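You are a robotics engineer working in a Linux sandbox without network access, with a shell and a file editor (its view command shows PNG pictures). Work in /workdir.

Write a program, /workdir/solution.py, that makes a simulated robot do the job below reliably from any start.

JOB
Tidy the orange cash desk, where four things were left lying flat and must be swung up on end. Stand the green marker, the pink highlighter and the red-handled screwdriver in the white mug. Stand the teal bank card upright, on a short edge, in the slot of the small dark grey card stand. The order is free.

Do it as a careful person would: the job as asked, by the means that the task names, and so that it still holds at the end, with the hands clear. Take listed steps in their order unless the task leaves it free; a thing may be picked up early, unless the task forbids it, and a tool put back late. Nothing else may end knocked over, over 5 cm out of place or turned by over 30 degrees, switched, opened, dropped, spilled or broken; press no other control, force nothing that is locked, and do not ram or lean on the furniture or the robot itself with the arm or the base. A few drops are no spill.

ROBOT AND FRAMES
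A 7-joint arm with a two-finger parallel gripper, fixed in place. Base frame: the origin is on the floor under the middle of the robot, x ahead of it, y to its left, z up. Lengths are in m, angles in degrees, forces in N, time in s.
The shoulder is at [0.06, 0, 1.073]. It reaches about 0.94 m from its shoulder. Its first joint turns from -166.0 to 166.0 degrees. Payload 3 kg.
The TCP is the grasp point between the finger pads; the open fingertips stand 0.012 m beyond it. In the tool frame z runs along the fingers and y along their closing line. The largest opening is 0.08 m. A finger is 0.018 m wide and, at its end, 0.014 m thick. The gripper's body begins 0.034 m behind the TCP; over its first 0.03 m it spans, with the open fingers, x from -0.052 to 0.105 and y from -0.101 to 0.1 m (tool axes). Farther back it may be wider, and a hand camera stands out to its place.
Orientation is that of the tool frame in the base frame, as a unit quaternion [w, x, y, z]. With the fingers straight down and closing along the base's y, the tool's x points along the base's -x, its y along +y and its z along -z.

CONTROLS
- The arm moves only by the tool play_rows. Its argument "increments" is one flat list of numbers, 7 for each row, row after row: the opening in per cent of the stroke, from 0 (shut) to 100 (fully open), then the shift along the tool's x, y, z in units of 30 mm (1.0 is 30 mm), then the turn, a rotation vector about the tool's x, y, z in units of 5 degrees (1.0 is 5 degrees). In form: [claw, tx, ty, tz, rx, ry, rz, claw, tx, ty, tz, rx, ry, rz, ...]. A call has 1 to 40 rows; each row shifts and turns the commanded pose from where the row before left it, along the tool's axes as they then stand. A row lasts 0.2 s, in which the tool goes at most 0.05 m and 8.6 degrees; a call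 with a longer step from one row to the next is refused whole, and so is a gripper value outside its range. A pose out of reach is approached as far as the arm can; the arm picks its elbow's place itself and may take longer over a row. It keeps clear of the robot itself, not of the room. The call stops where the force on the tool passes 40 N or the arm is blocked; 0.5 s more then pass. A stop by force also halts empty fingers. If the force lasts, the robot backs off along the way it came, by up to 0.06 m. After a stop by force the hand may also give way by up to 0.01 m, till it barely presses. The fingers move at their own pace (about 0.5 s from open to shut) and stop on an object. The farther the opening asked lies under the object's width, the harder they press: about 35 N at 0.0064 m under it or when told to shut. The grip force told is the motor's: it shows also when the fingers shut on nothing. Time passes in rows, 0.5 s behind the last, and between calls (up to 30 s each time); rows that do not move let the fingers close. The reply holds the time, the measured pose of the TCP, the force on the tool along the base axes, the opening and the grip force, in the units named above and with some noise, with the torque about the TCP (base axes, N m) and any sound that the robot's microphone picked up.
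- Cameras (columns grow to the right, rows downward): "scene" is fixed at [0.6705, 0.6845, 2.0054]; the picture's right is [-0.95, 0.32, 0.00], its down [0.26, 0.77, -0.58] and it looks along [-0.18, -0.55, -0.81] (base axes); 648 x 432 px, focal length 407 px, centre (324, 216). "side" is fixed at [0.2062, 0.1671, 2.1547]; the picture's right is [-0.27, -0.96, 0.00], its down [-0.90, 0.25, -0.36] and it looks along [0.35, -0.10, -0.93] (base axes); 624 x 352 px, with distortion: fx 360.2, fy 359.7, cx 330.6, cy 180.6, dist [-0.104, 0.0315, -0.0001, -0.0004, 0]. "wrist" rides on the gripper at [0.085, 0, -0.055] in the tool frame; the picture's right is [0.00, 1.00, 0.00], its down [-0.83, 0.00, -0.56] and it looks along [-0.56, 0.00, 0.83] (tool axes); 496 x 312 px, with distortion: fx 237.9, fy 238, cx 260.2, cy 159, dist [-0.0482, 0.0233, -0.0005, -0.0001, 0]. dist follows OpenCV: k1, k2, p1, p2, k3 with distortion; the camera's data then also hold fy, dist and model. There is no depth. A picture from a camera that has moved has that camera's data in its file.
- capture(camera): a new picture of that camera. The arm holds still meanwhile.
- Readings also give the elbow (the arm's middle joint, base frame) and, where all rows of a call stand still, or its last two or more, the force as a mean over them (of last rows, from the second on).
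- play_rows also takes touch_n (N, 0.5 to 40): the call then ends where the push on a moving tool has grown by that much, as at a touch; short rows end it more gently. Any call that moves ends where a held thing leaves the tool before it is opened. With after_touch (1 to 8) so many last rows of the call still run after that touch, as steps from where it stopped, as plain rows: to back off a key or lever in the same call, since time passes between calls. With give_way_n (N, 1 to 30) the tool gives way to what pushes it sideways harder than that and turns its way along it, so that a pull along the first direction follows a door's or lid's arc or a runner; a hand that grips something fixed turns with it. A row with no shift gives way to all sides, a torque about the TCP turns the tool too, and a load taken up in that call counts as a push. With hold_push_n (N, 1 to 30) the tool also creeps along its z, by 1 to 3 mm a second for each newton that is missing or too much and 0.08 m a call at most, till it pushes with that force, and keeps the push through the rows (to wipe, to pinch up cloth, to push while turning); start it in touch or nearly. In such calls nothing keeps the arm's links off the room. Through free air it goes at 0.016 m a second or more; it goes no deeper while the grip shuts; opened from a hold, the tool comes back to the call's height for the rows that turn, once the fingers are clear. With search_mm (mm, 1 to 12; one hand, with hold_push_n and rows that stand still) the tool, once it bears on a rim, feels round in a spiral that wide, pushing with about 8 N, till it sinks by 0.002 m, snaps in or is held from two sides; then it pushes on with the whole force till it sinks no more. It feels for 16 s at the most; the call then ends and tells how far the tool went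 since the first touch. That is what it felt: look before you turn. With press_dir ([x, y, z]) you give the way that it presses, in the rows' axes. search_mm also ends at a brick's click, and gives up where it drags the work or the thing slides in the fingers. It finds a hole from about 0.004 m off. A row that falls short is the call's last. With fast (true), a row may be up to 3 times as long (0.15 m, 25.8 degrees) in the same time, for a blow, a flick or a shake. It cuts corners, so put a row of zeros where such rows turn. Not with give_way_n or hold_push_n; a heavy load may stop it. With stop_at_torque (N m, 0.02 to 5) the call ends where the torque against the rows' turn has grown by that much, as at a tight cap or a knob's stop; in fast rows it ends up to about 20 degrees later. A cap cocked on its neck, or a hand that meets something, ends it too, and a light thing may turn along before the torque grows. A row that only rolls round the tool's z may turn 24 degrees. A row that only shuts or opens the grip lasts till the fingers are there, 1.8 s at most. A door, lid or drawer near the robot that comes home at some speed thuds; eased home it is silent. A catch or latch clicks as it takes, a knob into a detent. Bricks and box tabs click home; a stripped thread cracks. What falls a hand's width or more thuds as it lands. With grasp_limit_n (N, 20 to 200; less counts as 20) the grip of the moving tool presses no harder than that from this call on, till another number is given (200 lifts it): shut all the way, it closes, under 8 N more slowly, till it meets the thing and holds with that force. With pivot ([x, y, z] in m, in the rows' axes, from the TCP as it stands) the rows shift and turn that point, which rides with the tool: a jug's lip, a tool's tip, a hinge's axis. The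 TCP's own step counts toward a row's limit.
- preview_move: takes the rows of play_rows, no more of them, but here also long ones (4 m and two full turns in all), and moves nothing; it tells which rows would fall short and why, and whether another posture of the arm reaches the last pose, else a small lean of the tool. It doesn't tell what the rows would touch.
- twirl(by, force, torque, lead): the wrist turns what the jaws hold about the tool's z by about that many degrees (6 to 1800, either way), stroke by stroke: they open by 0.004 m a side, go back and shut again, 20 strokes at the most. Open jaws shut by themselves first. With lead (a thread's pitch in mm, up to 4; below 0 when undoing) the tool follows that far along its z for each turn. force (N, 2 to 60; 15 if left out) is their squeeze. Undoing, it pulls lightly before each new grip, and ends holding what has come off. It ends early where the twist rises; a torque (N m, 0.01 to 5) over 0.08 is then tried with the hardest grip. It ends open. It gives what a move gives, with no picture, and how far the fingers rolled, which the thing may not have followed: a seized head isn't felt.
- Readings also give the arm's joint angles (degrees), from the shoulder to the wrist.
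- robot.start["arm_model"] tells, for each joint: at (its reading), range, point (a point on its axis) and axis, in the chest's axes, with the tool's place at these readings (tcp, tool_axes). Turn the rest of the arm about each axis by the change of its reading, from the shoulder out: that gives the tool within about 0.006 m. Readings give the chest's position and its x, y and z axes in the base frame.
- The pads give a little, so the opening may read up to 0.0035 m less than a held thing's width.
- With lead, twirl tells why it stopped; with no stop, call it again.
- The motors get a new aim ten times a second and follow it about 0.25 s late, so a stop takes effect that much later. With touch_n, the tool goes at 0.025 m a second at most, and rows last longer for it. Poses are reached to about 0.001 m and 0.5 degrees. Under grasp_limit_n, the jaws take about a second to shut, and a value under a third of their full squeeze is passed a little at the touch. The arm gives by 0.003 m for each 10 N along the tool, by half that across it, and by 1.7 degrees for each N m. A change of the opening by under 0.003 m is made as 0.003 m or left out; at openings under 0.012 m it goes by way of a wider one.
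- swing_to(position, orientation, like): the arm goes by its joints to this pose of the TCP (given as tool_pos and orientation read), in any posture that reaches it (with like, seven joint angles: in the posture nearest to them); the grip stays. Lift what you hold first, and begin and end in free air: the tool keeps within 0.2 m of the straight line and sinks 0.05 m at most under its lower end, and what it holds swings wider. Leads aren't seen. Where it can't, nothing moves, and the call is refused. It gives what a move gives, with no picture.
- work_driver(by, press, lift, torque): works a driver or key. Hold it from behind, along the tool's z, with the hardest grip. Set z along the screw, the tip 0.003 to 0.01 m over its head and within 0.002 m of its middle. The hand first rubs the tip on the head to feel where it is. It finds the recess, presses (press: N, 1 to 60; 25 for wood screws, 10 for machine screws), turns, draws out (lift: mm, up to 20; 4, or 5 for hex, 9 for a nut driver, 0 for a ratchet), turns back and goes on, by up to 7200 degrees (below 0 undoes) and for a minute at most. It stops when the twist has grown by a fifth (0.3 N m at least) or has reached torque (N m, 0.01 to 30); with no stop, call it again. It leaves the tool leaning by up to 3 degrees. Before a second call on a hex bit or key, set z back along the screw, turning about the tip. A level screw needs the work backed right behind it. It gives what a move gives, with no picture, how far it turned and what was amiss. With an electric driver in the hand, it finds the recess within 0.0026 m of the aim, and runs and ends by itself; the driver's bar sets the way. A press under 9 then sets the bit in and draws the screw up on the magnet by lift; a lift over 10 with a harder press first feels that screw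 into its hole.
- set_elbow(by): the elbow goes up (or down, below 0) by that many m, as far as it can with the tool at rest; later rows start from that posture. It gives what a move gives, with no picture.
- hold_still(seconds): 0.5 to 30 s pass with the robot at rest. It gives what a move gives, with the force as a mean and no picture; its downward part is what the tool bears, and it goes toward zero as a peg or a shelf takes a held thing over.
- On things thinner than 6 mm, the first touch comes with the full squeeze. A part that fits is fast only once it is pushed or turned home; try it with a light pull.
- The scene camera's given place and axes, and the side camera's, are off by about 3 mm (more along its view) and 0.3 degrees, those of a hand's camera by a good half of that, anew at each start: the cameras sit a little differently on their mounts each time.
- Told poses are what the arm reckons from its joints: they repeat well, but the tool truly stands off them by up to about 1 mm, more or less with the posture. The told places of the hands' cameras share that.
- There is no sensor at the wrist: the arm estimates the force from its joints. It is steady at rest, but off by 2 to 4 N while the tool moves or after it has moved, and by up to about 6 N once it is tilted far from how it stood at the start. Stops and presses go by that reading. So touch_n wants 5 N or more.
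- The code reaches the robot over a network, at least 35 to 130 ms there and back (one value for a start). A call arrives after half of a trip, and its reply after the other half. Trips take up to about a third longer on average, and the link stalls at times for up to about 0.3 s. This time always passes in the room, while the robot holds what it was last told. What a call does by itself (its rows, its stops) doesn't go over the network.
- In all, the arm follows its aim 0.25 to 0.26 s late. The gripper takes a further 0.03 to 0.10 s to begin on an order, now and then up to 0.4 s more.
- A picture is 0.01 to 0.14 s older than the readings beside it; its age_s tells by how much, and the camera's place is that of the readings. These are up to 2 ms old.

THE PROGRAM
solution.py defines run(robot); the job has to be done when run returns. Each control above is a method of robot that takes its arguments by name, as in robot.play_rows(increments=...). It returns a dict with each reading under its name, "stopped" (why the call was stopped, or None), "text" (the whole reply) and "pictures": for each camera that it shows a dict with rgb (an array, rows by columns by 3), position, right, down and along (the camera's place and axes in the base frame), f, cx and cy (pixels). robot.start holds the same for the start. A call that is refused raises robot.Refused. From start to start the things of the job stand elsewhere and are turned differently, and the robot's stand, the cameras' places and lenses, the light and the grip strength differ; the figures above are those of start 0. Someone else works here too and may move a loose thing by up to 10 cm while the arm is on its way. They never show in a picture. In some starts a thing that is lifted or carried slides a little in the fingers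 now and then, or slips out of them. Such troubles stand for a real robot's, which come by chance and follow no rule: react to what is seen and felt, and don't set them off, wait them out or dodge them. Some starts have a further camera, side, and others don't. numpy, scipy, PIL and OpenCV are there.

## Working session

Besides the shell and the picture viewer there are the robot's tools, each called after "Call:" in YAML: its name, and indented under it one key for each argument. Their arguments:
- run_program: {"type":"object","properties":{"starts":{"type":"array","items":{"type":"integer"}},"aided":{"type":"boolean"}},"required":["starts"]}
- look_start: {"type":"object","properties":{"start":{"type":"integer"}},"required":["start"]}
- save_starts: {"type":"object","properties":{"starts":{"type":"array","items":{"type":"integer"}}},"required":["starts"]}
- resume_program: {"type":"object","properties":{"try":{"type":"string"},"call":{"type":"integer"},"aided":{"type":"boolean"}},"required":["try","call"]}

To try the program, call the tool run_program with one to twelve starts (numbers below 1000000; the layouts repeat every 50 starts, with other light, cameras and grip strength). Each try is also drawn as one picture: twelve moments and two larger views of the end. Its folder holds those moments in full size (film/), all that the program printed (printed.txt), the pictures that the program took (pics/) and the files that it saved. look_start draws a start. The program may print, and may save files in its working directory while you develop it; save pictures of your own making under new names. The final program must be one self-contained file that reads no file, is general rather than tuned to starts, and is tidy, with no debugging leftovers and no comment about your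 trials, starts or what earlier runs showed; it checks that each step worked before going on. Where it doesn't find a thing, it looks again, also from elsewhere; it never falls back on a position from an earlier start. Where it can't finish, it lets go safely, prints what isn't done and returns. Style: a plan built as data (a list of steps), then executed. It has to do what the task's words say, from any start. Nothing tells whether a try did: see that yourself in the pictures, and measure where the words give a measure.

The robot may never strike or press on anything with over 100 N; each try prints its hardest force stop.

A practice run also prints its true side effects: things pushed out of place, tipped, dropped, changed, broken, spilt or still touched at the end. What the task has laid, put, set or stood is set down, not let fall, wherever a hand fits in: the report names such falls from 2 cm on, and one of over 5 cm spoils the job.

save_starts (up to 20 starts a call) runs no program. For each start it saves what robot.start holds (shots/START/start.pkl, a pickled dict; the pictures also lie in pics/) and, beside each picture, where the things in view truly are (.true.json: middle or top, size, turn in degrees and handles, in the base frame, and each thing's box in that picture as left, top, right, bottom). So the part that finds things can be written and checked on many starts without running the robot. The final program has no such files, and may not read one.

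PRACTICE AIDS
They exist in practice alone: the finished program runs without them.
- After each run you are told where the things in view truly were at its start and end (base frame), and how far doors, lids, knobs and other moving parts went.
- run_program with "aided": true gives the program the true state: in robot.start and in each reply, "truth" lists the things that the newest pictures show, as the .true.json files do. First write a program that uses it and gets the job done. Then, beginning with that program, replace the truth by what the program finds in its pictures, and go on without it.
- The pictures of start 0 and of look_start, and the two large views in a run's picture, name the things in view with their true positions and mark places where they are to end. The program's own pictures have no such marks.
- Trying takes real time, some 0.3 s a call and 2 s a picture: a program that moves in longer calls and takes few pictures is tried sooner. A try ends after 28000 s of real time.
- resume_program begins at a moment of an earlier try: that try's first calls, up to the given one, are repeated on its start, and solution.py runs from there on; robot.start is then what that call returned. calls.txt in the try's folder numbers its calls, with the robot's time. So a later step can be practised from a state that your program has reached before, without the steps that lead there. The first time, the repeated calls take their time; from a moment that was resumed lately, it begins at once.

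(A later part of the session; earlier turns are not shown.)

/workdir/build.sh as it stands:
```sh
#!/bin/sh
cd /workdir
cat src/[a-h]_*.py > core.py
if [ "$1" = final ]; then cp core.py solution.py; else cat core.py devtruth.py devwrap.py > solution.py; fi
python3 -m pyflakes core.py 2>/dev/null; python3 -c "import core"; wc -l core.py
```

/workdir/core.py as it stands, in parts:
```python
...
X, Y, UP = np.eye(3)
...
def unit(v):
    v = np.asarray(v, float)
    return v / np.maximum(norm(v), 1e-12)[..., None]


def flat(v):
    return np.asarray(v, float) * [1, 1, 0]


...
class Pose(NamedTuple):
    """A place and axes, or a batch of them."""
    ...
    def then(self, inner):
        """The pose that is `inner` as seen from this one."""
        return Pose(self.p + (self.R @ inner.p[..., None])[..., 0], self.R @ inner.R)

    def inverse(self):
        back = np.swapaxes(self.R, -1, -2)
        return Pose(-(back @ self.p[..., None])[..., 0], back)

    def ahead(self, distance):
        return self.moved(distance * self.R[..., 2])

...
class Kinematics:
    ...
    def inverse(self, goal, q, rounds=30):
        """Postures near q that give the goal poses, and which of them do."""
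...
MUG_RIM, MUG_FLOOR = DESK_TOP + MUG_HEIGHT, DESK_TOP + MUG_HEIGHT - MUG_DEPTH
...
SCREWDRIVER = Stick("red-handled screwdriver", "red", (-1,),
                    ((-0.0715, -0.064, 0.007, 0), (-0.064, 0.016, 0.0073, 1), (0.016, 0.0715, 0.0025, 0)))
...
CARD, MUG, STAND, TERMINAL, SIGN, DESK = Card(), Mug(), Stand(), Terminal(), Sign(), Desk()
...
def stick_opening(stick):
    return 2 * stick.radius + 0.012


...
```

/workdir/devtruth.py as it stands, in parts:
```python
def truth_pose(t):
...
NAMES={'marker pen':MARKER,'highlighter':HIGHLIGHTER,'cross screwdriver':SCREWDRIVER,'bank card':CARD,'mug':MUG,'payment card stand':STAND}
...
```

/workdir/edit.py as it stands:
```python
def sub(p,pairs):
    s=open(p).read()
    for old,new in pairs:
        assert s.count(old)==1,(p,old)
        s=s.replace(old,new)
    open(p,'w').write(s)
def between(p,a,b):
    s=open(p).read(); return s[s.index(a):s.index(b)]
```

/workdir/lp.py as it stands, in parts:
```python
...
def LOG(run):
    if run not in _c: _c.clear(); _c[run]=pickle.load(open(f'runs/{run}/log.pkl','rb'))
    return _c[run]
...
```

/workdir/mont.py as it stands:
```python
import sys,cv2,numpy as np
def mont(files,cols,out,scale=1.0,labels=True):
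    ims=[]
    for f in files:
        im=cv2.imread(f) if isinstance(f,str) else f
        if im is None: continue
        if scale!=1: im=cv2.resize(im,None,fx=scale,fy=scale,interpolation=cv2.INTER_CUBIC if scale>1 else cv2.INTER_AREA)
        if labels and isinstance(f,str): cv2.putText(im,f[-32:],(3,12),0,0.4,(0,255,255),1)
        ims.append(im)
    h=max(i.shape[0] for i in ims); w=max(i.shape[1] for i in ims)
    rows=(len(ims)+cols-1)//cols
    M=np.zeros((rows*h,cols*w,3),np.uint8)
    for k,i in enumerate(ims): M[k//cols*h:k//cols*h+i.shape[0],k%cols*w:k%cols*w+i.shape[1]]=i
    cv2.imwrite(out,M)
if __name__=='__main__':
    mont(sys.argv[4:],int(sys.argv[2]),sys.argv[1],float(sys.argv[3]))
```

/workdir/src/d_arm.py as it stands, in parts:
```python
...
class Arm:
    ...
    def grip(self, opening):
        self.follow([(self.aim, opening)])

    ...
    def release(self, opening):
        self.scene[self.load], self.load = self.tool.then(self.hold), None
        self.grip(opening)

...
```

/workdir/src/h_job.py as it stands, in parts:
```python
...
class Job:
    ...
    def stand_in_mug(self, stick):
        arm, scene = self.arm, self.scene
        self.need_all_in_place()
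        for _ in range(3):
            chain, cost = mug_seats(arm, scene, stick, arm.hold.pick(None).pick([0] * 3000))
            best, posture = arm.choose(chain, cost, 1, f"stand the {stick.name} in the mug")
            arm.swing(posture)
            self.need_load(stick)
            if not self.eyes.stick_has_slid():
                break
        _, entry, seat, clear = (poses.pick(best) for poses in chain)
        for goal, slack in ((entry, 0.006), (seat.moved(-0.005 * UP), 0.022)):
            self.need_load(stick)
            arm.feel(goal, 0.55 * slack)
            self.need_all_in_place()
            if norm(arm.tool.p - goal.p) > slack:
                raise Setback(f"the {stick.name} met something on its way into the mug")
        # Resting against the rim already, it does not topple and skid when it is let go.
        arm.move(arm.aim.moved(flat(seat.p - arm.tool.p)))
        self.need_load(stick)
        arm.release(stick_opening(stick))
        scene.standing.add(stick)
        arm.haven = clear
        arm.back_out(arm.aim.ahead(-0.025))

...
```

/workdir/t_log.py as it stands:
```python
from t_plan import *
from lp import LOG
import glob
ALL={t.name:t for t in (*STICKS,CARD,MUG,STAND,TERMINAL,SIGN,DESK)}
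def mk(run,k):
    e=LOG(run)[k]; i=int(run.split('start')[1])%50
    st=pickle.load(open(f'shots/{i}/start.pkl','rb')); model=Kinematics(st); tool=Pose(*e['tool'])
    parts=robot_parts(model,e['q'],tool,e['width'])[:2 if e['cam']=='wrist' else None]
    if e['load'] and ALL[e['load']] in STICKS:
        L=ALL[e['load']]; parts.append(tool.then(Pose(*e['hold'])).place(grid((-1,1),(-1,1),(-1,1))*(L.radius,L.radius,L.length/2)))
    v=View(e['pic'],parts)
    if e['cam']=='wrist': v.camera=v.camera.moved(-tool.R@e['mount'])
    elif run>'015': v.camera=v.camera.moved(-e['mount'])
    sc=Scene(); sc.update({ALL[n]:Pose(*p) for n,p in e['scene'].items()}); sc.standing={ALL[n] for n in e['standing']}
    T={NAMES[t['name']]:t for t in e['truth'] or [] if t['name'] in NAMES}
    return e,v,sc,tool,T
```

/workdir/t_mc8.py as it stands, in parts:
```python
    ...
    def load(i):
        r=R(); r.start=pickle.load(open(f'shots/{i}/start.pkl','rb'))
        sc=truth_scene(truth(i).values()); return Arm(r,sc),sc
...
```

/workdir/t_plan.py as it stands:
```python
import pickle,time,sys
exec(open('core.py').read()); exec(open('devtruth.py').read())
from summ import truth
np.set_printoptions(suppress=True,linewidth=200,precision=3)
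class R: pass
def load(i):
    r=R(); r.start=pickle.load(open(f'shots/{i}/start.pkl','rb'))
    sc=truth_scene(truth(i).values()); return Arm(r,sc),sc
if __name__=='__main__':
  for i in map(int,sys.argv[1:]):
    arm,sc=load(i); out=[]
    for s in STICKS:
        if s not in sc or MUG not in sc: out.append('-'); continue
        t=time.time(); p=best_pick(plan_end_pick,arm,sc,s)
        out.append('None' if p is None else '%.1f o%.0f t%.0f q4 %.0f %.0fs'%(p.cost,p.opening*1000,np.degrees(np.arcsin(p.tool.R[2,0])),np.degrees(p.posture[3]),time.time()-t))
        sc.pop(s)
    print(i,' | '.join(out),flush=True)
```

View /workdir/runs/043_start83/film.png

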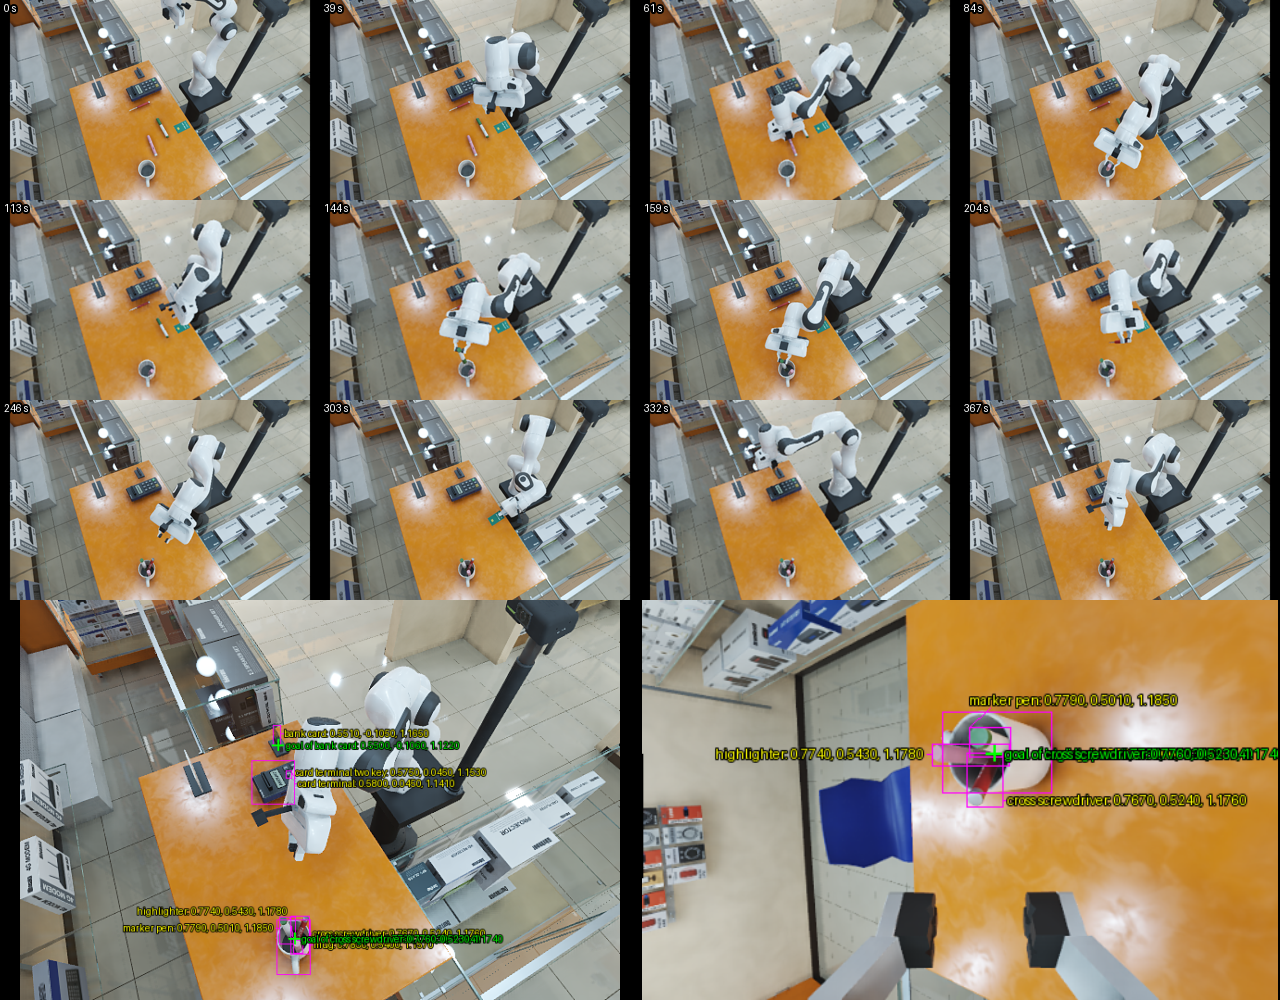

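```bash
cd /workdir && ls shots | head -3; ls shots/0 shots/0/pics 2>/dev/null; python3 - <<'E'
import json,glob
for f in sorted(glob.glob('shots/0/pics/*scene*.true.json'))[:1]:
    d=json.load(open(f))
    d=d if isinstance(d,list) else d.get('things',d)
    for t in d:
        if 'key' in t['name']: continue
        print({k:v for k,v in t.items() if k not in('box',)})
E
```

```text
0
1
10
shots/0:
pics
start.pkl

shots/0/pics:
000_scene.json
000_scene.png
000_scene.true.json
000_side.json
000_side.png
000_side.true.json
000_wrist.json
000_wrist.png
000_wrist.true.json
{'name': 'marker pen', 'centre': [0.459, 0.206, 1.119], 'size': [0.135, 0.02, 0.018], 'yaw': 174.0, 'tilt': 0, 'foot_top_z': [1.11, 1.128]}
{'name': 'mug', 'centre': [0.831, 0.394, 1.157], 'size': [0.116, 0.078, 0.095], 'yaw': 65.0, 'tilt': 0, 'foot_top_z': [1.11, 1.205], 'handles': [[0.854, 0.443, 1.165]]}
{'name': 'highlighter', 'centre': [0.73, 0.042, 1.118], 'size': [0.122, 0.017, 0.017], 'yaw': 160.0, 'tilt': 0, 'foot_top_z': [1.11, 1.127]}
{'name': 'cross screwdriver', 'centre': [0.609, 0.095, 1.117], 'size': [0.015, 0.015, 0.143], 'yaw': -90.0, 'tilt': 90, 'foot_top_z': [1.109, 1.125]}
{'name': 'bank card', 'centre': [0.437, 0.335, 1.11], 'size': [0.054, 0.001, 0.086], 'yaw': -90.0, 'tilt': 90, 'foot_top_z': [1.11, 1.111]}
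{'name': 'payment card stand first well', 'top': [0.5, -0.155, 1.122], 'size': [0.056, 0.003], 'yaw': -90.0}
```

```bash
cd /workdir && cat lp.py; python3 lp.py 2 1.3 043_start82:79,80,83,84 && echo ok
```

```text
import pickle,sys,cv2,numpy as np
from mont import mont
_c={}
def LOG(run):
    if run not in _c: _c.clear(); _c[run]=pickle.load(open(f'runs/{run}/log.pkl','rb'))
    return _c[run]
if __name__=='__main__':
    ims=[]
    for a in sys.argv[3:]:
        run,ks=a.split(':')
        for k in ks.split(','):
            e=LOG(run)[int(k)]; im=np.array(e['pic']['rgb'])[...,::-1].copy(); cv2.putText(im,f"{run}:{k} {e['tag']}",(3,12),0,0.4,(0,255,255),1); ims.append(im)
    mont(ims,int(sys.argv[1]),'v/m.png',float(sys.argv[2]))
ok
```

View /workdir/v/m.png

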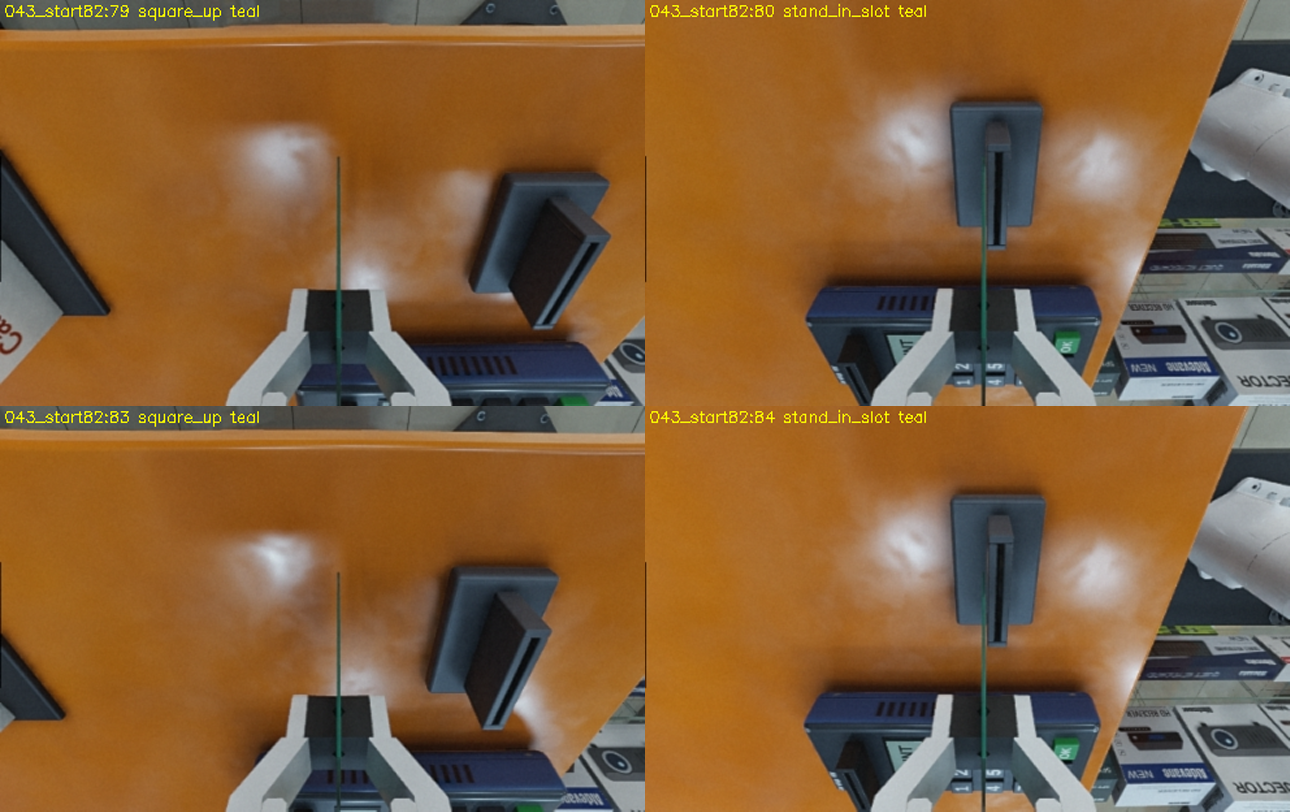

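View /workdir/start0/pics/000_scene.png

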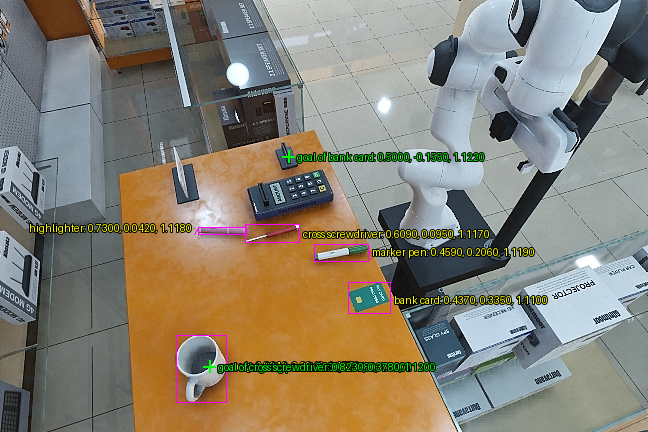

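```bash
cd /workdir && cat t_lean.py; ls -la runs/0[34][0-9]_start*/log.pkl | awk '{print $9}' | tr '\n' ' ' | sed 's/runs\///g; s/\/log.pkl//g'
```

```text
from t_log import *
import os
np.set_printoptions(suppress=True,precision=0,linewidth=200)
for run in sorted(os.listdir('runs')):
    if not (sys.argv[1]<=run[:3]<=sys.argv[2]) or not os.path.exists(f'runs/{run}/log.pkl'): continue
    L=LOG(run); last=None; out=None; T={}
    for k,e in enumerate(L):
        t={NAMES[t['name']]:t for t in e['truth'] or [] if t['name'] in NAMES}; T.update(t)
        if e['load']==SCREWDRIVER.name and 'stand_in' in e['tag']: last=(k,e,dict(T)); out=None
        elif last and out is None and SCREWDRIVER in t and 'check_mug' in e['tag']: out=dict(T)
    if not last or not out or MUG not in T: continue
    k,e,T0=last; pose=Pose(*e['tool']).then(Pose(*e['hold'])); m=np.array(T0[MUG]['centre'])
    tip=(pose.ahead(0.0715).p-m)*1000; 
    print(run,'planned tip',tip[:2],'z%.0f'%((pose.ahead(0.0715).p[2]-MUG_FLOOR)*1e3),'mid',((pose.p-m)*1000)[:2],'true held',(np.array(T0[SCREWDRIVER]['centre'])-m)[:2]*1000,T0[SCREWDRIVER]['tilt'],T0[SCREWDRIVER]['foot_top_z'][0],'after',(np.array(out[SCREWDRIVER]['centre'])-m)[:2]*1000,out[SCREWDRIVER]['tilt'],'end',T[SCREWDRIVER]['tilt'])
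031_start30 041_start69 041_start70 041_start72 041_start74 041_start75 041_start76 041_start77 041_start78 041_start79 041_start80 042_start22 043_start50 043_start77 043_start81 043_start82 043_start83 043_start84 043_start85 043_start86 043_start87 043_start88 043_start89 
```

```bash
cd /workdir && cat t_log.py; cat > t_lean2.py <<'E'
from t_log import *
import os
np.set_printoptions(suppress=True,precision=0,linewidth=200)
for run in sorted(os.listdir('runs')):
    if not (sys.argv[1]<=run[:3]<=sys.argv[2]) or not os.path.exists(f'runs/{run}/log.pkl'): continue
    L=LOG(run); last=None; out=None; T={}; rel=None
    for k,e in enumerate(L):
        t={NAMES[t['name']]:t for t in e['truth'] or [] if t['name'] in NAMES}; T.update(t)
        if e['load']==SCREWDRIVER.name and 'stand_in' in e['tag']: last=(k,e,dict(T)); out=None; rel=None
        elif last and 'check_mug' in e['tag']:
            if rel is None: rel=e
            if out is None and SCREWDRIVER in t: out=dict(T)
    if not last or not out or MUG not in T: continue
    k,e,T0=last; pose=Pose(*rel['scene'][SCREWDRIVER.name]); m=truth_pose(T0[MUG]).p; mb=Pose(*e['scene'][MUG.name]).p
    tool=pose.then(Pose(*e['hold']).inverse())
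    up=-pose.R[:,2]; o=unit(flat(up)); B=np.array([o,np.cross(UP,o)]).T
    tip=(pose.ahead(0.0715).p-mb)@B*1000
    print(run,'lean %.0f'%np.degrees(np.arccos(up[2])),'tip',tip,'z%.0f'%((pose.ahead(0.0715).p[2]-MUG_FLOOR)*1e3),'mugerr',(mb-m)@B*1000,'true held',(np.array(T0[SCREWDRIVER]['centre'])-m)@B*1000,T0[SCREWDRIVER]['tilt'],T0[SCREWDRIVER]['foot_top_z'][0],'after',(np.array(out[SCREWDRIVER]['centre'])-m)@B*1000,out[SCREWDRIVER]['tilt'],'end',T[SCREWDRIVER]['tilt'],'tool z',tool.R[:,2]@B*100,'y',tool.R[:,1]@B*100)
E
python3 t_lean2.py 041 043
```

```text
from t_plan import *
from lp import LOG
import glob
ALL={t.name:t for t in (*STICKS,CARD,MUG,STAND,TERMINAL,SIGN,DESK)}
def mk(run,k):
    e=LOG(run)[k]; i=int(run.split('start')[1])%50
    st=pickle.load(open(f'shots/{i}/start.pkl','rb')); model=Kinematics(st); tool=Pose(*e['tool'])
    parts=robot_parts(model,e['q'],tool,e['width'])[:2 if e['cam']=='wrist' else None]
    if e['load'] and ALL[e['load']] in STICKS:
        L=ALL[e['load']]; parts.append(tool.then(Pose(*e['hold'])).place(grid((-1,1),(-1,1),(-1,1))*(L.radius,L.radius,L.length/2)))
    v=View(e['pic'],parts)
    if e['cam']=='wrist': v.camera=v.camera.moved(-tool.R@e['mount'])
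    elif run>'015': v.camera=v.camera.moved(-e['mount'])
    sc=Scene(); sc.update({ALL[n]:Pose(*p) for n,p in e['scene'].items()}); sc.standing={ALL[n] for n in e['standing']}
    T={NAMES[t['name']]:t for t in e['truth'] or [] if t['name'] in NAMES}
    return e,v,sc,tool,T
041_start69 lean 6 tip [18.  0.] z2 mugerr [-1. -1.] true held [23.  1.] 6 1.116 after [26. -0.] 10 end 10 tool z [-41.  91.] y [91. 41.]
041_start70 lean 6 tip [18. -1.] z2 mugerr [-1.  1.] true held [25. -1.] 3 1.116 after [27. -1.] 5 end 5 tool z [-97. -23.] y [ 23. -97.]
041_start74 lean 7 tip [17.  0.] z1 mugerr [-0.  0.] true held [25.  2.] 7 1.116 after [26. -0.] 9 end 9 tool z [-98.  18.] y [18. 98.]
041_start75 lean 6 tip [17. -2.] z0 mugerr [-1.  1.] true held [26. -3.] 6 1.116 after [27. -1.] 7 end 7 tool z [-32. -89.] y [ 95. -31.]
041_start76 lean 6 tip [19.  1.] z-0 mugerr [-1. -0.] true held [24.  2.] 6 1.116 after [27.  1.] 9 end 9 tool z [-97.  24.] y [24. 97.]
041_start77 lean 6 tip [18.  0.] z2 mugerr [-2. -0.] true held [22. -2.] 6 1.116 after [24. -1.] 12 end 12 tool z [-70. -71.] y [-71.  70.]
041_start78 lean 6 tip [17. -1.] z2 mugerr [ 1. -1.] true held [27. -0.] 6 1.116 after [1. 9.] 34 end 34 tool z [-41. -71.] y [ 89. -44.]
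041_start79 lean 7 tip [17.  1.] z1 mugerr [-2. -1.] true held [22. -1.] 7 1.116 after [25.  1.] 11 end 11 tool z [-68. -73.] y [-73.  68.]
041_start80 lean 5 tip [19.  0.] z1 mugerr [-2. -1.] true held [22.  2.] 6 1.116 after [24. -1.] 13 end 13 tool z [-99.  -9.] y [ -9. 100.]
043_start50 lean 5 tip [18. -0.] z2 mugerr [-1.  1.] true held [24.  4.] 5 1.116 after [25.  1.] 8 end 8 tool z [-51. -86.] y [ 86. -51.]
043_start77 lean 6 tip [18. -0.] z2 mugerr [-0.  1.] true held [25.  1.] 6 1.116 after [26.  1.] 7 end 7 tool z [-94. -32.] y [-32.  95.]
043_start81 lean 6 tip [18.  0.] z2 mugerr [-0.  1.] true held [26.  2.] 6 1.116 after [26.  1.] 9 end 9 tool z [-99.  14.] y [14. 99.]
043_start82 lean 7 tip [17.  1.] z2 mugerr [-1.  2.] true held [25.  0.] 7 1.116 after [25.  2.] 10 end 10 tool z [-62.  78.] y [78. 62.]
043_start83 lean 5 tip [18.  2.] z-1 mugerr [ 0. -1.] true held [24.  3.] 14 1.115 after [10.  1.] 34 end 34 tool z [-44. -88.] y [ 88. -46.]
043_start84 lean 5 tip [18.  0.] z1 mugerr [-0. -0.] true held [25.  0.] 6 1.116 after [26.  0.] 8 end 8 tool z [-44.  90.] y [90. 44.]
043_start85 lean 6 tip [19.  0.] z1 mugerr [-0.  1.] true held [27.  3.] 6 1.116 after [27.  1.] 8 end 8 tool z [-99.  -8.] y [ -8. 100.]
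043_start86 lean 6 tip [19. -0.] z0 mugerr [-0.  1.] true held [27. -1.] 6 1.116 after [26.  1.] 8 end 8 tool z [-100.    5.] y [  4. 100.]
043_start87 lean 5 tip [19.  1.] z0 mugerr [-2.  1.] true held [23.  2.] 6 1.116 after [24.  3.] 11 end 11 tool z [-91.  42.] y [41. 91.]
043_start88 lean 5 tip [20.  0.] z3 mugerr [-0. -2.] true held [27.  1.] 6 1.116 after [26. -0.] 6 end 6 tool z [-37. -93.] y [-93.  37.]
043_start89 lean 10 tip [11.  0.] z1 mugerr [-1. -1.] true held [24.  0.] 10 1.115 after [24. -1.] 12 end 12 tool z [-86. -50.] y [-50.  86.]
```

```bash
cd /workdir && grep -A8 "stand_in_mug red" runs/041_start78/out.txt; awk '$2>185 && $2<245' runs/041_start78/calls.txt | tr '\n' ';'; cat devtruth.py; cat devrake.py | head -30
```

```text
262s cpu53 p67 stand_in_mug red
    in hand red before err [ 0 -1  1] after err [ 0 -1  1] 0.0
    touch [-0.2 -1.6  7. ]
292s cpu56 p76 check_mug red
    found white mug [0.228 0.022 0.   ] err [0 1 0]
   NOT in mug pink [1.117, 1.239]
    in mug pink err [-4  3 -3] lean 17.0 [1.117, 1.239]
    in mug green err [-1  2 -2] lean 14.0 [1.115, 1.253]
    in mug red err [ 4 -6  4] lean 28.0 [1.111, 1.241]
123 186.6 s swing_to;124 188.2 s swing_to;125 189.9 s swing_to;126 189.9 s capture;127 190.0 s capture;128 190.7 s capture;129 190.8 s capture;130 193.0 s swing_to;131 194.4 s swing_to;132 195.7 s play_rows;133 196.8 s swing_to;134 196.8 s capture;135 198.8 s swing_to;136 198.8 s capture;137 202.1 s swing_to;138 202.2 s capture;139 203.2 s play_rows;140 204.7 s swing_to;141 206.2 s swing_to;142 206.3 s capture;143 206.4 s capture;144 209.7 s play_rows;145 209.7 s capture;146 212.1 s play_rows;147 213.1 s play_rows;148 215.2 s play_rows;149 218.2 s play_rows;150 219.1 s swing_to;151 221.2 s play_rows;152 223.8 s play_rows;153 226.8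 s play_rows;154 231.3 s play_rows;155 232.9 s play_rows;156 235.1 s play_rows;157 236.8 s swing_to;158 238.2 s swing_to;159 238.3 s capture;160 241.0 s play_rows;161 242.5 s swing_to;162 243.9 s swing_to;def truth_pose(t):
    n=t['name']
    if n not in NAMES: return None
    c=np.array(t['centre']); y=np.radians(t['yaw'])
    if n in('marker pen','highlighter'): return Pose(c,axes_from(heading(y),UP))
    if n=='cross screwdriver': return Pose(c,axes_from(heading(y+np.pi/2),UP))
    if n=='bank card': return Pose(flat(c)+(DESK_TOP+0.0004)*UP,axes_from(heading(y+np.pi/2),heading(y)))
    if n=='mug': return Pose(flat(c)-0.018*heading(y)+DESK_TOP*UP,turn(UP,y))
    if n=='payment card stand': return Pose(flat(c)+DESK_TOP*UP,turn(UP,y))
NAMES={'marker pen':MARKER,'highlighter':HIGHLIGHTER,'cross screwdriver':SCREWDRIVER,'bank card':CARD,'mug':MUG,'payment card stand':STAND}
def truth_scene(things,scene=None):
    scene=Scene() if scene is None else scene
    for t in things:
        if t['name'] in NAMES: scene[NAMES[t['name']]]=truth_pose(t)
        if t['name']=='payment card stand first well':
            F=Pose(flat(t['top'])+DESK_TOP*UP,turn(UP,np.radians(t['yaw']+90)))
            scene[STAND]=F.then(Pose(np.zeros(3),turn(UP,-np.pi/2)))
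            scene[DESK]=F.then(Pose(np.array([-0.12,0.372,0]),np.eye(3)))
            scene[TERMINAL]=F.then(Pose(np.array([0.03,0.15,0]),np.eye(3)))
            scene[SIGN]=F.then(Pose(np.array([0.30,0,0]),turn(UP,np.pi/2)))
    return scene

def run(robot):
    job=Job(robot); job.survey(DESK); arm,scene=job.arm,job.scene
    for rep in range(3):
      for stick in STICKS:
        try:
            job.eyes.find(stick); pose=scene[stick]; others=scene.solids(but=[stick, DESK, CARD]); done=False
            for quarter,end in RANDOM.permutation(grid((1,3),(-1,1))):
                stroke=0.05; way = heading(bearing(pose.R[:, 2]) + quarter * np.pi / 2)
                track = pushed(stick, pose, end, np.outer([*np.linspace(0, stroke + 0.005, 8), stroke - 0.007], way))
                if gap(others, track.place(stick.balls()[0]), stick.radius).min()<0.004: continue
                chain, cost = pushing_chain(scene, stick, way, stroke, end)
                z=chain[1].R[...,2]; fw=(z@way)/-z[:,2]
                found = arm.options(chain, np.isfinite(cost)&(fw<(-0.85,-0.65,-0.4)[rep]), 4)
                if not len(found.index): continue
                best = np.argmin(found.cost + cost[found.index] + travel(found.first, arm.q)); k=found.index[best]
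                globals()['plan_push']=lambda *a:(chain[1].pick(k),chain[2].pick(k),found.first[best])
                job.push(stick); job.eyes.find(stick); now=scene[stick]; exp=track.pick(-1)
                print('RAKE',stick.colour,'end',end,'fw %.2f'%fw[k],'pad-side %.1f'%abs(chain[1].R[k,:,1]@way),'expected %.3f %.0f got %.3f %.0f'%((exp.p-pose.p)@way,np.degrees(exp.angle_to(pose)),(now.p-pose.p)@way,np.degrees(now.angle_to(pose)))); break
        except Setback as e: print('setback',e)
```

```bash
cd /workdir && awk '$2>275 && $2<296' runs/041_start78/calls.txt | tr '\n' ';'; echo; awk '$2>215 && $2<240' runs/043_start83/calls.txt | tr '\n' ';'; echo; for r in 040_start21 040_start73 039_start65 037_start60 037_start58 040_start52; do echo $r; grep -A6 "stand_in_mug red" runs/$r/out.txt | tail -7; done; grep -c "Resting against the rim" runs/0[34]*_start*/solution.py | awk -F'[_:]' '{print $1,$NF}' | uniq
```

```text
186 278.4 s play_rows;187 278.7 s capture;188 278.8 s capture;189 287.2 s play_rows;190 287.2 s capture;191 287.4 s capture;192 288.3 s play_rows;193 289.3 s play_rows;194 291.6 s play_rows;195 293.2 s swing_to;196 294.7 s swing_to;
142 215.4 s swing_to;143 216.4 s play_rows;144 216.5 s capture;145 216.7 s capture;146 216.8 s capture;147 221.9 s play_rows;148 222.1 s capture;149 222.3 s capture;150 230.7 s play_rows;151 230.8 s capture;152 230.9 s capture;153 232.2 s play_rows;154 233.2 s play_rows;155 235.5 s play_rows;156 237.2 s swing_to;157 238.7 s swing_to;
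040_start21
194s cpu38 p55 stand_in_mug red
   [HOLD CHANGED] red before err [ 1 -1  1] after err [-8  3 -6] 9.0
    [in hand off] [ 6. -1.  9.] 0.0125 pic 59
    in hand red before err [-8  1 -8] after err [-8  1 -8] 0.0
    [in hand off] [ 7. -0.  9.] 0.0125 pic 61
    [in hand off] [ 7. -0.  9.] 0.0125 pic 63
229s cpu43 p65 check_mug red
040_start73
247s cpu52 p82 stand_in_mug red
    in hand red before err [-1  0  1] after err [-1  0  1] 0.0
    touch [1.1 1.1 6.4]
283s cpu55 p90 check_mug red
    found white mug [0.385 0.215 0.   ] err [2 1 0]
    in mug pink err [ 3  2 -1] lean 7.0 [1.116, 1.24]
    in mug green err [ 1  1 -2] lean 10.0 [1.116, 1.254]
039_start65
244s cpu75 p70 stand_in_mug red
   [HOLD CHANGED] red before err [1 2 2] after err [ 0  2 -2] 8.0
    in hand red before err [ 0  1 -2] after err [ 0  1 -2] 0.0
280s cpu82 p82 check_mug red
    found white mug [0.496 0.162 0.   ] err [1 0 0]
    in mug pink err [ 5  0 -2] lean 11.0 [1.117, 1.239]
    in mug green err [-1 -3 -2] lean 10.0 [1.116, 1.253]
037_start60
244s cpu95 p54 stand_in_mug red
    in hand red before err [0 0 0] after err [0 0 0] 0.0
275s cpu101 p62 check_mug red
    found white mug [0.431 0.115 0.   ] err [1 1 0]
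    in mug pink err [ 1  1 -1] lean 7.0 [1.117, 1.24]
    in mug green err [ 1 -2 -2] lean 9.0 [1.116, 1.253]
    in mug red err [-6  2  3] lean 28.0 [1.112, 1.241]
037_start58
296s cpu119 p74 stand_in_mug red
    in hand red before err [-1 -1 -1] after err [-1 -1 -1] 0.0
    touch [-1.1  0.6  6.4]
    touch [ 1.7 -0.3  5.3]
332s cpu125 p83 check_mug red
    found white mug [0.353 0.145 0.   ] err [1 0 0]
    in mug pink err [ 0 -2 -2] lean 15.0 [1.116, 1.24]
040_start52
227s cpu43 p70 stand_in_mug red
   [HOLD CHANGED] red before err [-1  1  1] after err [-1 -1  0] 6.0
    in hand red before err [-1  0  0] after err [-1  0  0] 0.0
    touch [-7.9  1.6 52.6]
    touch [-8.1  1.1 49.3]
265s cpu47 p82 check_mug red
    found white mug [0.426 0.173 0.   ] err [ 2 -1  0]
runs/030 0
runs/031 0
runs/032 0
runs/033 0
runs/034 0
runs/035 0
runs/036 0
runs/037 0
runs/038 0
runs/039 1
runs/040 1
runs/041 1
runs/042 1
runs/043 1
```

```bash
cd /workdir && cat > solution.py <<'E'
def run(robot):
    def show(tag):
        r=robot.capture(camera='scene')
        for t in r['truth']:
            if t['name'] in('cross screwdriver','highlighter','marker pen'): print(tag,r.get('time_s'),t['name'],t['centre'],t['tilt'],t['foot_top_z'])
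    print(robot.start['tool_pos'],robot.start['wrist_force'],robot.start['gripper_width'])
    show('held'); robot.capture(camera='wrist')
    for w in (0.0165,0.020,0.0266):
        r=robot.play_rows(increments=[w/0.08*100,0,0,0,0,0,0]); print(r['tool_pos'],r['wrist_force'],r['gripper_width'])
        show('open'); robot.capture(camera='wrist')
    for k in range(4):
        r=robot.play_rows(increments=[w/0.08*100,0,0,-0.008/0.03,0,0,0]); show('back')
    robot.capture(camera='wrist')
E
```

```text
(no output)
```

Call:
resume_program:
  try: "041_start78"
  call: 192
  aided: true

```text
start 78: the program ran to its end; ended at 295 s after 20 calls; force stops 0; side effects: none; picture: runs/044_start78/film.png
truly, at the start (base frame, m): marker pen middle [0.446, 0.228, 1.119], turned 137.0 degrees; mug middle [0.622, 0.238, 1.157], turned 9.0 degrees; highlighter middle [0.528, 0.413, 1.118], turned 2.0 degrees; cross screwdriver middle [0.609, 0.095, 1.117], turned -90.0 degrees; bank card middle [0.437, 0.335, 1.11], turned -90.0 degrees; payment card stand first well top [0.5, -0.155, 1.122], turned -90.0 degrees; card terminal clear key middle [0.447, 0.021, 1.153], slid to -0.0 (shut 0.0, open 0.003)
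truly, at the end (base frame, m): marker pen middle [0.612, 0.215, 1.184], turned -81.0 degrees; mug middle [0.621, 0.237, 1.157], turned 7.0 degrees; highlighter middle [0.604, 0.259, 1.178], turned -94.0 degrees; cross screwdriver middle [0.578, 0.243, 1.188], turned 88.0 degrees; bank card middle [0.437, 0.335, 1.11], turned -90.0 degrees; payment card stand first well top [0.5, -0.155, 1.122], turned -90.0 degrees; card terminal one key middle [0.525, 0.021, 1.153], slid to -0.0 (shut 0.0, open 0.003); card terminal four key middle [0.499, 0.021, 1.153], slid to -0.0 (shut 0.0, open 0.003); card terminal seven key middle [0.473, 0.021, 1.153], slid to -0.0 (shut 0.0, open 0.003); card terminal clear key middle [0.447, 0.021, 1.153], slid to -0.0 (shut 0.0, open 0.003); card terminal two key middle [0.525, -0.005, 1.153], slid to -0.0 (shut 0.0, open 0.003); card terminal five key middle [0.499, -0.005, 1.153], slid to -0.0 (shut 0.0, open 0.003); card terminal middle [0.53, -0.005, 1.141], turned -90.0 degrees; card terminal eight key middle [0.473, -0.005, 1.153], slid to -0.0 (shut 0.0, open 0.003); card terminal zero key middle [0.447, -0.005, 1.153], slid to -0.0 (shut 0.0, open 0.003); card terminal three key middle [0.525, -0.031, 1.153], slid to -0.0 (shut 0.0, open 0.003)
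truly, parts that move: card terminal clear key slides from 0 (shut) to 3 (open) mm: -0 at the start, -0 to -0 on the way, -0 at the end; card terminal four key slides from 0 (shut) to 3 (open) mm: -0 at the start, -0 to -0 on the way, -0 at the end; card terminal seven key slides from 0 (shut) to 3 (open) mm: -0 at the start, -0 to -0 on the way, -0 at the end; card terminal one key slides from 0 (shut) to 3 (open) mm: -0 at the start, -0 to -0 on the way, -0 at the end; card terminal five key slides from 0 (shut) to 3 (open) mm: -0 at the start, -0 to -0 on the way, -0 at the end; card terminal eight key slides from 0 (shut) to 3 (open) mm: -0 at the start, -0 to -0 on the way, -0 at the end; card terminal two key slides from 0 (shut) to 3 (open) mm: -0 at the start, -0 to -0 on the way, -0 at the end; card terminal zero key slides from 0 (shut) to 3 (open) mm: -0 at the start, -0 to -0 on the way, -0 at the end
[0.5678, 0.2424, 1.2463] [0.0, -1.9, 0.8] 0.0132
held None marker pen [0.613, 0.215, 1.184] 103 [1.116, 1.252]
held None highlighter [0.604, 0.259, 1.178] 86 [1.116, 1.24]
held None cross screwdriver [0.58, 0.247, 1.188] 6 [1.116, 1.26]
[0.5665, 0.2423, 1.2465] [-1.1, -1.1, 0.2] 0.0163
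open None marker pen [0.612, 0.215, 1.184] 103 [1.116, 1.252]
open None highlighter [0.604, 0.259, 1.178] 86 [1.116, 1.24]
open None cross screwdriver [0.579, 0.245, 1.188] 7 [1.116, 1.26]
[0.5665, 0.2423, 1.2465] [-1.0, -1.2, 0.2] 0.0204
open None marker pen [0.612, 0.215, 1.184] 103 [1.116, 1.252]
open None highlighter [0.604, 0.259, 1.178] 86 [1.116, 1.24]
open None cross screwdriver [0.578, 0.243, 1.188] 8 [1.116, 1.26]
[0.5665, 0.2423, 1.2465] [-1.0, -1.0, 0.3] 0.0264
open None marker pen [0.612, 0.215, 1.184] 103 [1.116, 1.252]
open None highlighter [0.604, 0.259, 1.178] 86 [1.116, 1.24]
open None cross screwdriver [0.578, 0.243, 1.188] 8 [1.116, 1.26]
back None marker pen [0.612, 0.215, 1.184] 103 [1.116, 1.252]
back None highlighter [0.604, 0.259, 1.178] 86 [1.116, 1.24]
back None cross screwdriver [0.578, 0.243, 1.188] 8 [1.116, 1.26]
back None marker pen [0.612, 0.215, 1.184] 103 [1.116, 1.252]
back None highlighter [0.604, 0.259, 1.178] 86 [1.116, 1.24]
back None cross screwdriver [0.578, 0.243, 1.188] 8 [1.116, 1.26]
back None marker pen [0.612, 0.215, 1.184] 103 [1.116, 1.252]
back None highlighter [0.604, 0.259, 1.178] 86 [1.116, 1.24]
back None cross screwdriver [0.578, 0.243, 1.188] 8 [1.116, 1.26]
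back None marker pen [0.612, 0.215, 1.184] 103 [1.116, 1.252]
back None highlighter [0.604, 0.259, 1.178] 86 [1.116, 1.24]
back None cross screwdriver [0.578, 0.243, 1.188] 8 [1.116, 1.26]
```

Call:
resume_program:
  try: "043_start83"
  call: 153
  aided: true

```text
start 83: the program ran to its end; ended at 241 s after 20 calls; force stops 0; side effects: none; picture: runs/045_start83/film.png
truly, at the start (base frame, m): marker pen middle [0.595, 0.34, 1.119], turned -89.0 degrees; mug middle [0.783, 0.54, 1.157], turned 69.0 degrees; highlighter middle [0.696, 0.408, 1.118], turned -94.0 degrees; cross screwdriver middle [0.659, 0.145, 1.117], turned -90.0 degrees; bank card middle [0.487, 0.385, 1.11], turned -90.0 degrees; payment card stand first well top [0.55, -0.105, 1.122], turned -90.0 degrees; card terminal enter key middle [0.497, 0.019, 1.153], slid to -0.0 (shut 0.0, open 0.003); card terminal zero key middle [0.497, 0.045, 1.153], slid to -0.0 (shut 0.0, open 0.003); card terminal nine key middle [0.523, 0.019, 1.153], slid to -0.0 (shut 0.0, open 0.003); card terminal clear key middle [0.497, 0.071, 1.153], slid to -0.0 (shut 0.0, open 0.003); card terminal eight key middle [0.523, 0.045, 1.153], slid to -0.0 (shut 0.0, open 0.003); card terminal six key middle [0.549, 0.019, 1.153], slid to -0.0 (shut 0.0, open 0.003); card terminal seven key middle [0.523, 0.071, 1.153], slid to -0.0 (shut 0.0, open 0.003); card terminal five key middle [0.549, 0.045, 1.153], slid to -0.0 (shut 0.0, open 0.003); card terminal four key middle [0.549, 0.071, 1.153], slid to -0.0 (shut 0.0, open 0.003); card terminal three key middle [0.575, 0.019, 1.153], slid to -0.0 (shut 0.0, open 0.003)
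truly, at the end (base frame, m): marker pen middle [0.778, 0.501, 1.185], turned 95.0 degrees; mug middle [0.783, 0.54, 1.157], turned 69.0 degrees; highlighter middle [0.776, 0.547, 1.178], turned 86.0 degrees; cross screwdriver middle [0.754, 0.525, 1.185], turned 137.0 degrees; bank card middle [0.487, 0.385, 1.11], turned -90.0 degrees; payment card stand first well top [0.55, -0.105, 1.122], turned -90.0 degrees; cash desk upper drawer middle [0.862, 0.265, 0.926], slid to 0.0 (shut 0.0, open 0.328)
truly, parts that move: card terminal enter key slides from 0 (shut) to 3 (open) mm: -0 at the start, -0 to -0 on the way, -0 at the end; card terminal zero key slides from 0 (shut) to 3 (open) mm: -0 at the start, -0 to -0 on the way, -0 at the end; card terminal nine key slides from 0 (shut) to 3 (open) mm: -0 at the start, -0 to -0 on the way, -0 at the end; card terminal clear key slides from 0 (shut) to 3 (open) mm: -0 at the start, -0 to -0 on the way, -0 at the end; card terminal eight key slides from 0 (shut) to 3 (open) mm: -0 at the start, -0 to -0 on the way, -0 at the end; card terminal six key slides from 0 (shut) to 3 (open) mm: -0 at the start, -0 to -0 on the way, -0 at the end; card terminal seven key slides from 0 (shut) to 3 (open) mm: -0 at the start, -0 to -0 on the way, -0 at the end; card terminal five key slides from 0 (shut) to 3 (open) mm: -0 at the start, -0 to -0 on the way, -0 at the end
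[0.7372, 0.5142, 1.2361] [-2.3, -3.3, 3.9] 0.0128
held None marker pen [0.779, 0.501, 1.185] 97 [1.116, 1.254]
held None highlighter [0.775, 0.547, 1.178] 84 [1.116, 1.24]
held None cross screwdriver [0.752, 0.526, 1.186] 14 [1.115, 1.258]
[0.7368, 0.5156, 1.2342] [-2.5, -1.5, 0.6] 0.0166
open None marker pen [0.778, 0.501, 1.185] 97 [1.116, 1.254]
open None highlighter [0.776, 0.547, 1.178] 85 [1.116, 1.24]
open None cross screwdriver [0.754, 0.525, 1.185] 18 [1.114, 1.257]
[0.7367, 0.5156, 1.2342] [-2.4, -1.5, 0.5] 0.0198
open None marker pen [0.778, 0.501, 1.185] 97 [1.116, 1.254]
open None highlighter [0.776, 0.547, 1.178] 85 [1.116, 1.24]
open None cross screwdriver [0.754, 0.525, 1.185] 18 [1.114, 1.257]
[0.7367, 0.5156, 1.2342] [-2.4, -1.5, 0.5] 0.0266
open None marker pen [0.778, 0.501, 1.185] 97 [1.116, 1.254]
open None highlighter [0.776, 0.547, 1.178] 85 [1.116, 1.24]
open None cross screwdriver [0.754, 0.525, 1.185] 18 [1.114, 1.257]
back None marker pen [0.778, 0.501, 1.185] 97 [1.116, 1.254]
back None highlighter [0.776, 0.547, 1.178] 85 [1.116, 1.24]
back None cross screwdriver [0.754, 0.525, 1.185] 18 [1.114, 1.257]
back None marker pen [0.778, 0.501, 1.185] 97 [1.116, 1.254]
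back None highlighter [0.776, 0.547, 1.178] 85 [1.116, 1.24]
back None cross screwdriver [0.754, 0.525, 1.185] 18 [1.114, 1.257]
back None marker pen [0.778, 0.501, 1.185] 97 [1.116, 1.254]
back None highlighter [0.776, 0.547, 1.178] 85 [1.116, 1.24]
back None cross screwdriver [0.754, 0.525, 1.185] 18 [1.114, 1.257]
back None marker pen [0.778, 0.501, 1.185] 97 [1.116, 1.254]
back None highlighter [0.776, 0.547, 1.178] 85 [1.116, 1.24]
back None cross screwdriver [0.754, 0.525, 1.185] 18 [1.114, 1.257]
```

```bash
cd /workdir && python3 - <<'E'
from edit import *
sub('src/h_job.py',[('''        # Resting against the rim already, it does not topple and skid when it is let go.
''','''        # Rested against the rim and let go little by little, it does not topple and skid.
'''),
('''        arm.release(stick_opening(stick))
        scene.standing.add(stick)
        arm.haven = clear
''','''        arm.release(arm.width + 0.0035)
        scene.standing.add(stick)
        arm.grip(arm.width + 0.0035)
        arm.grip(stick_opening(stick))
        arm.haven = clear
''')])
E
./build.sh; awk 'length>120' src/*.py
```

```text
1900 core.py
```

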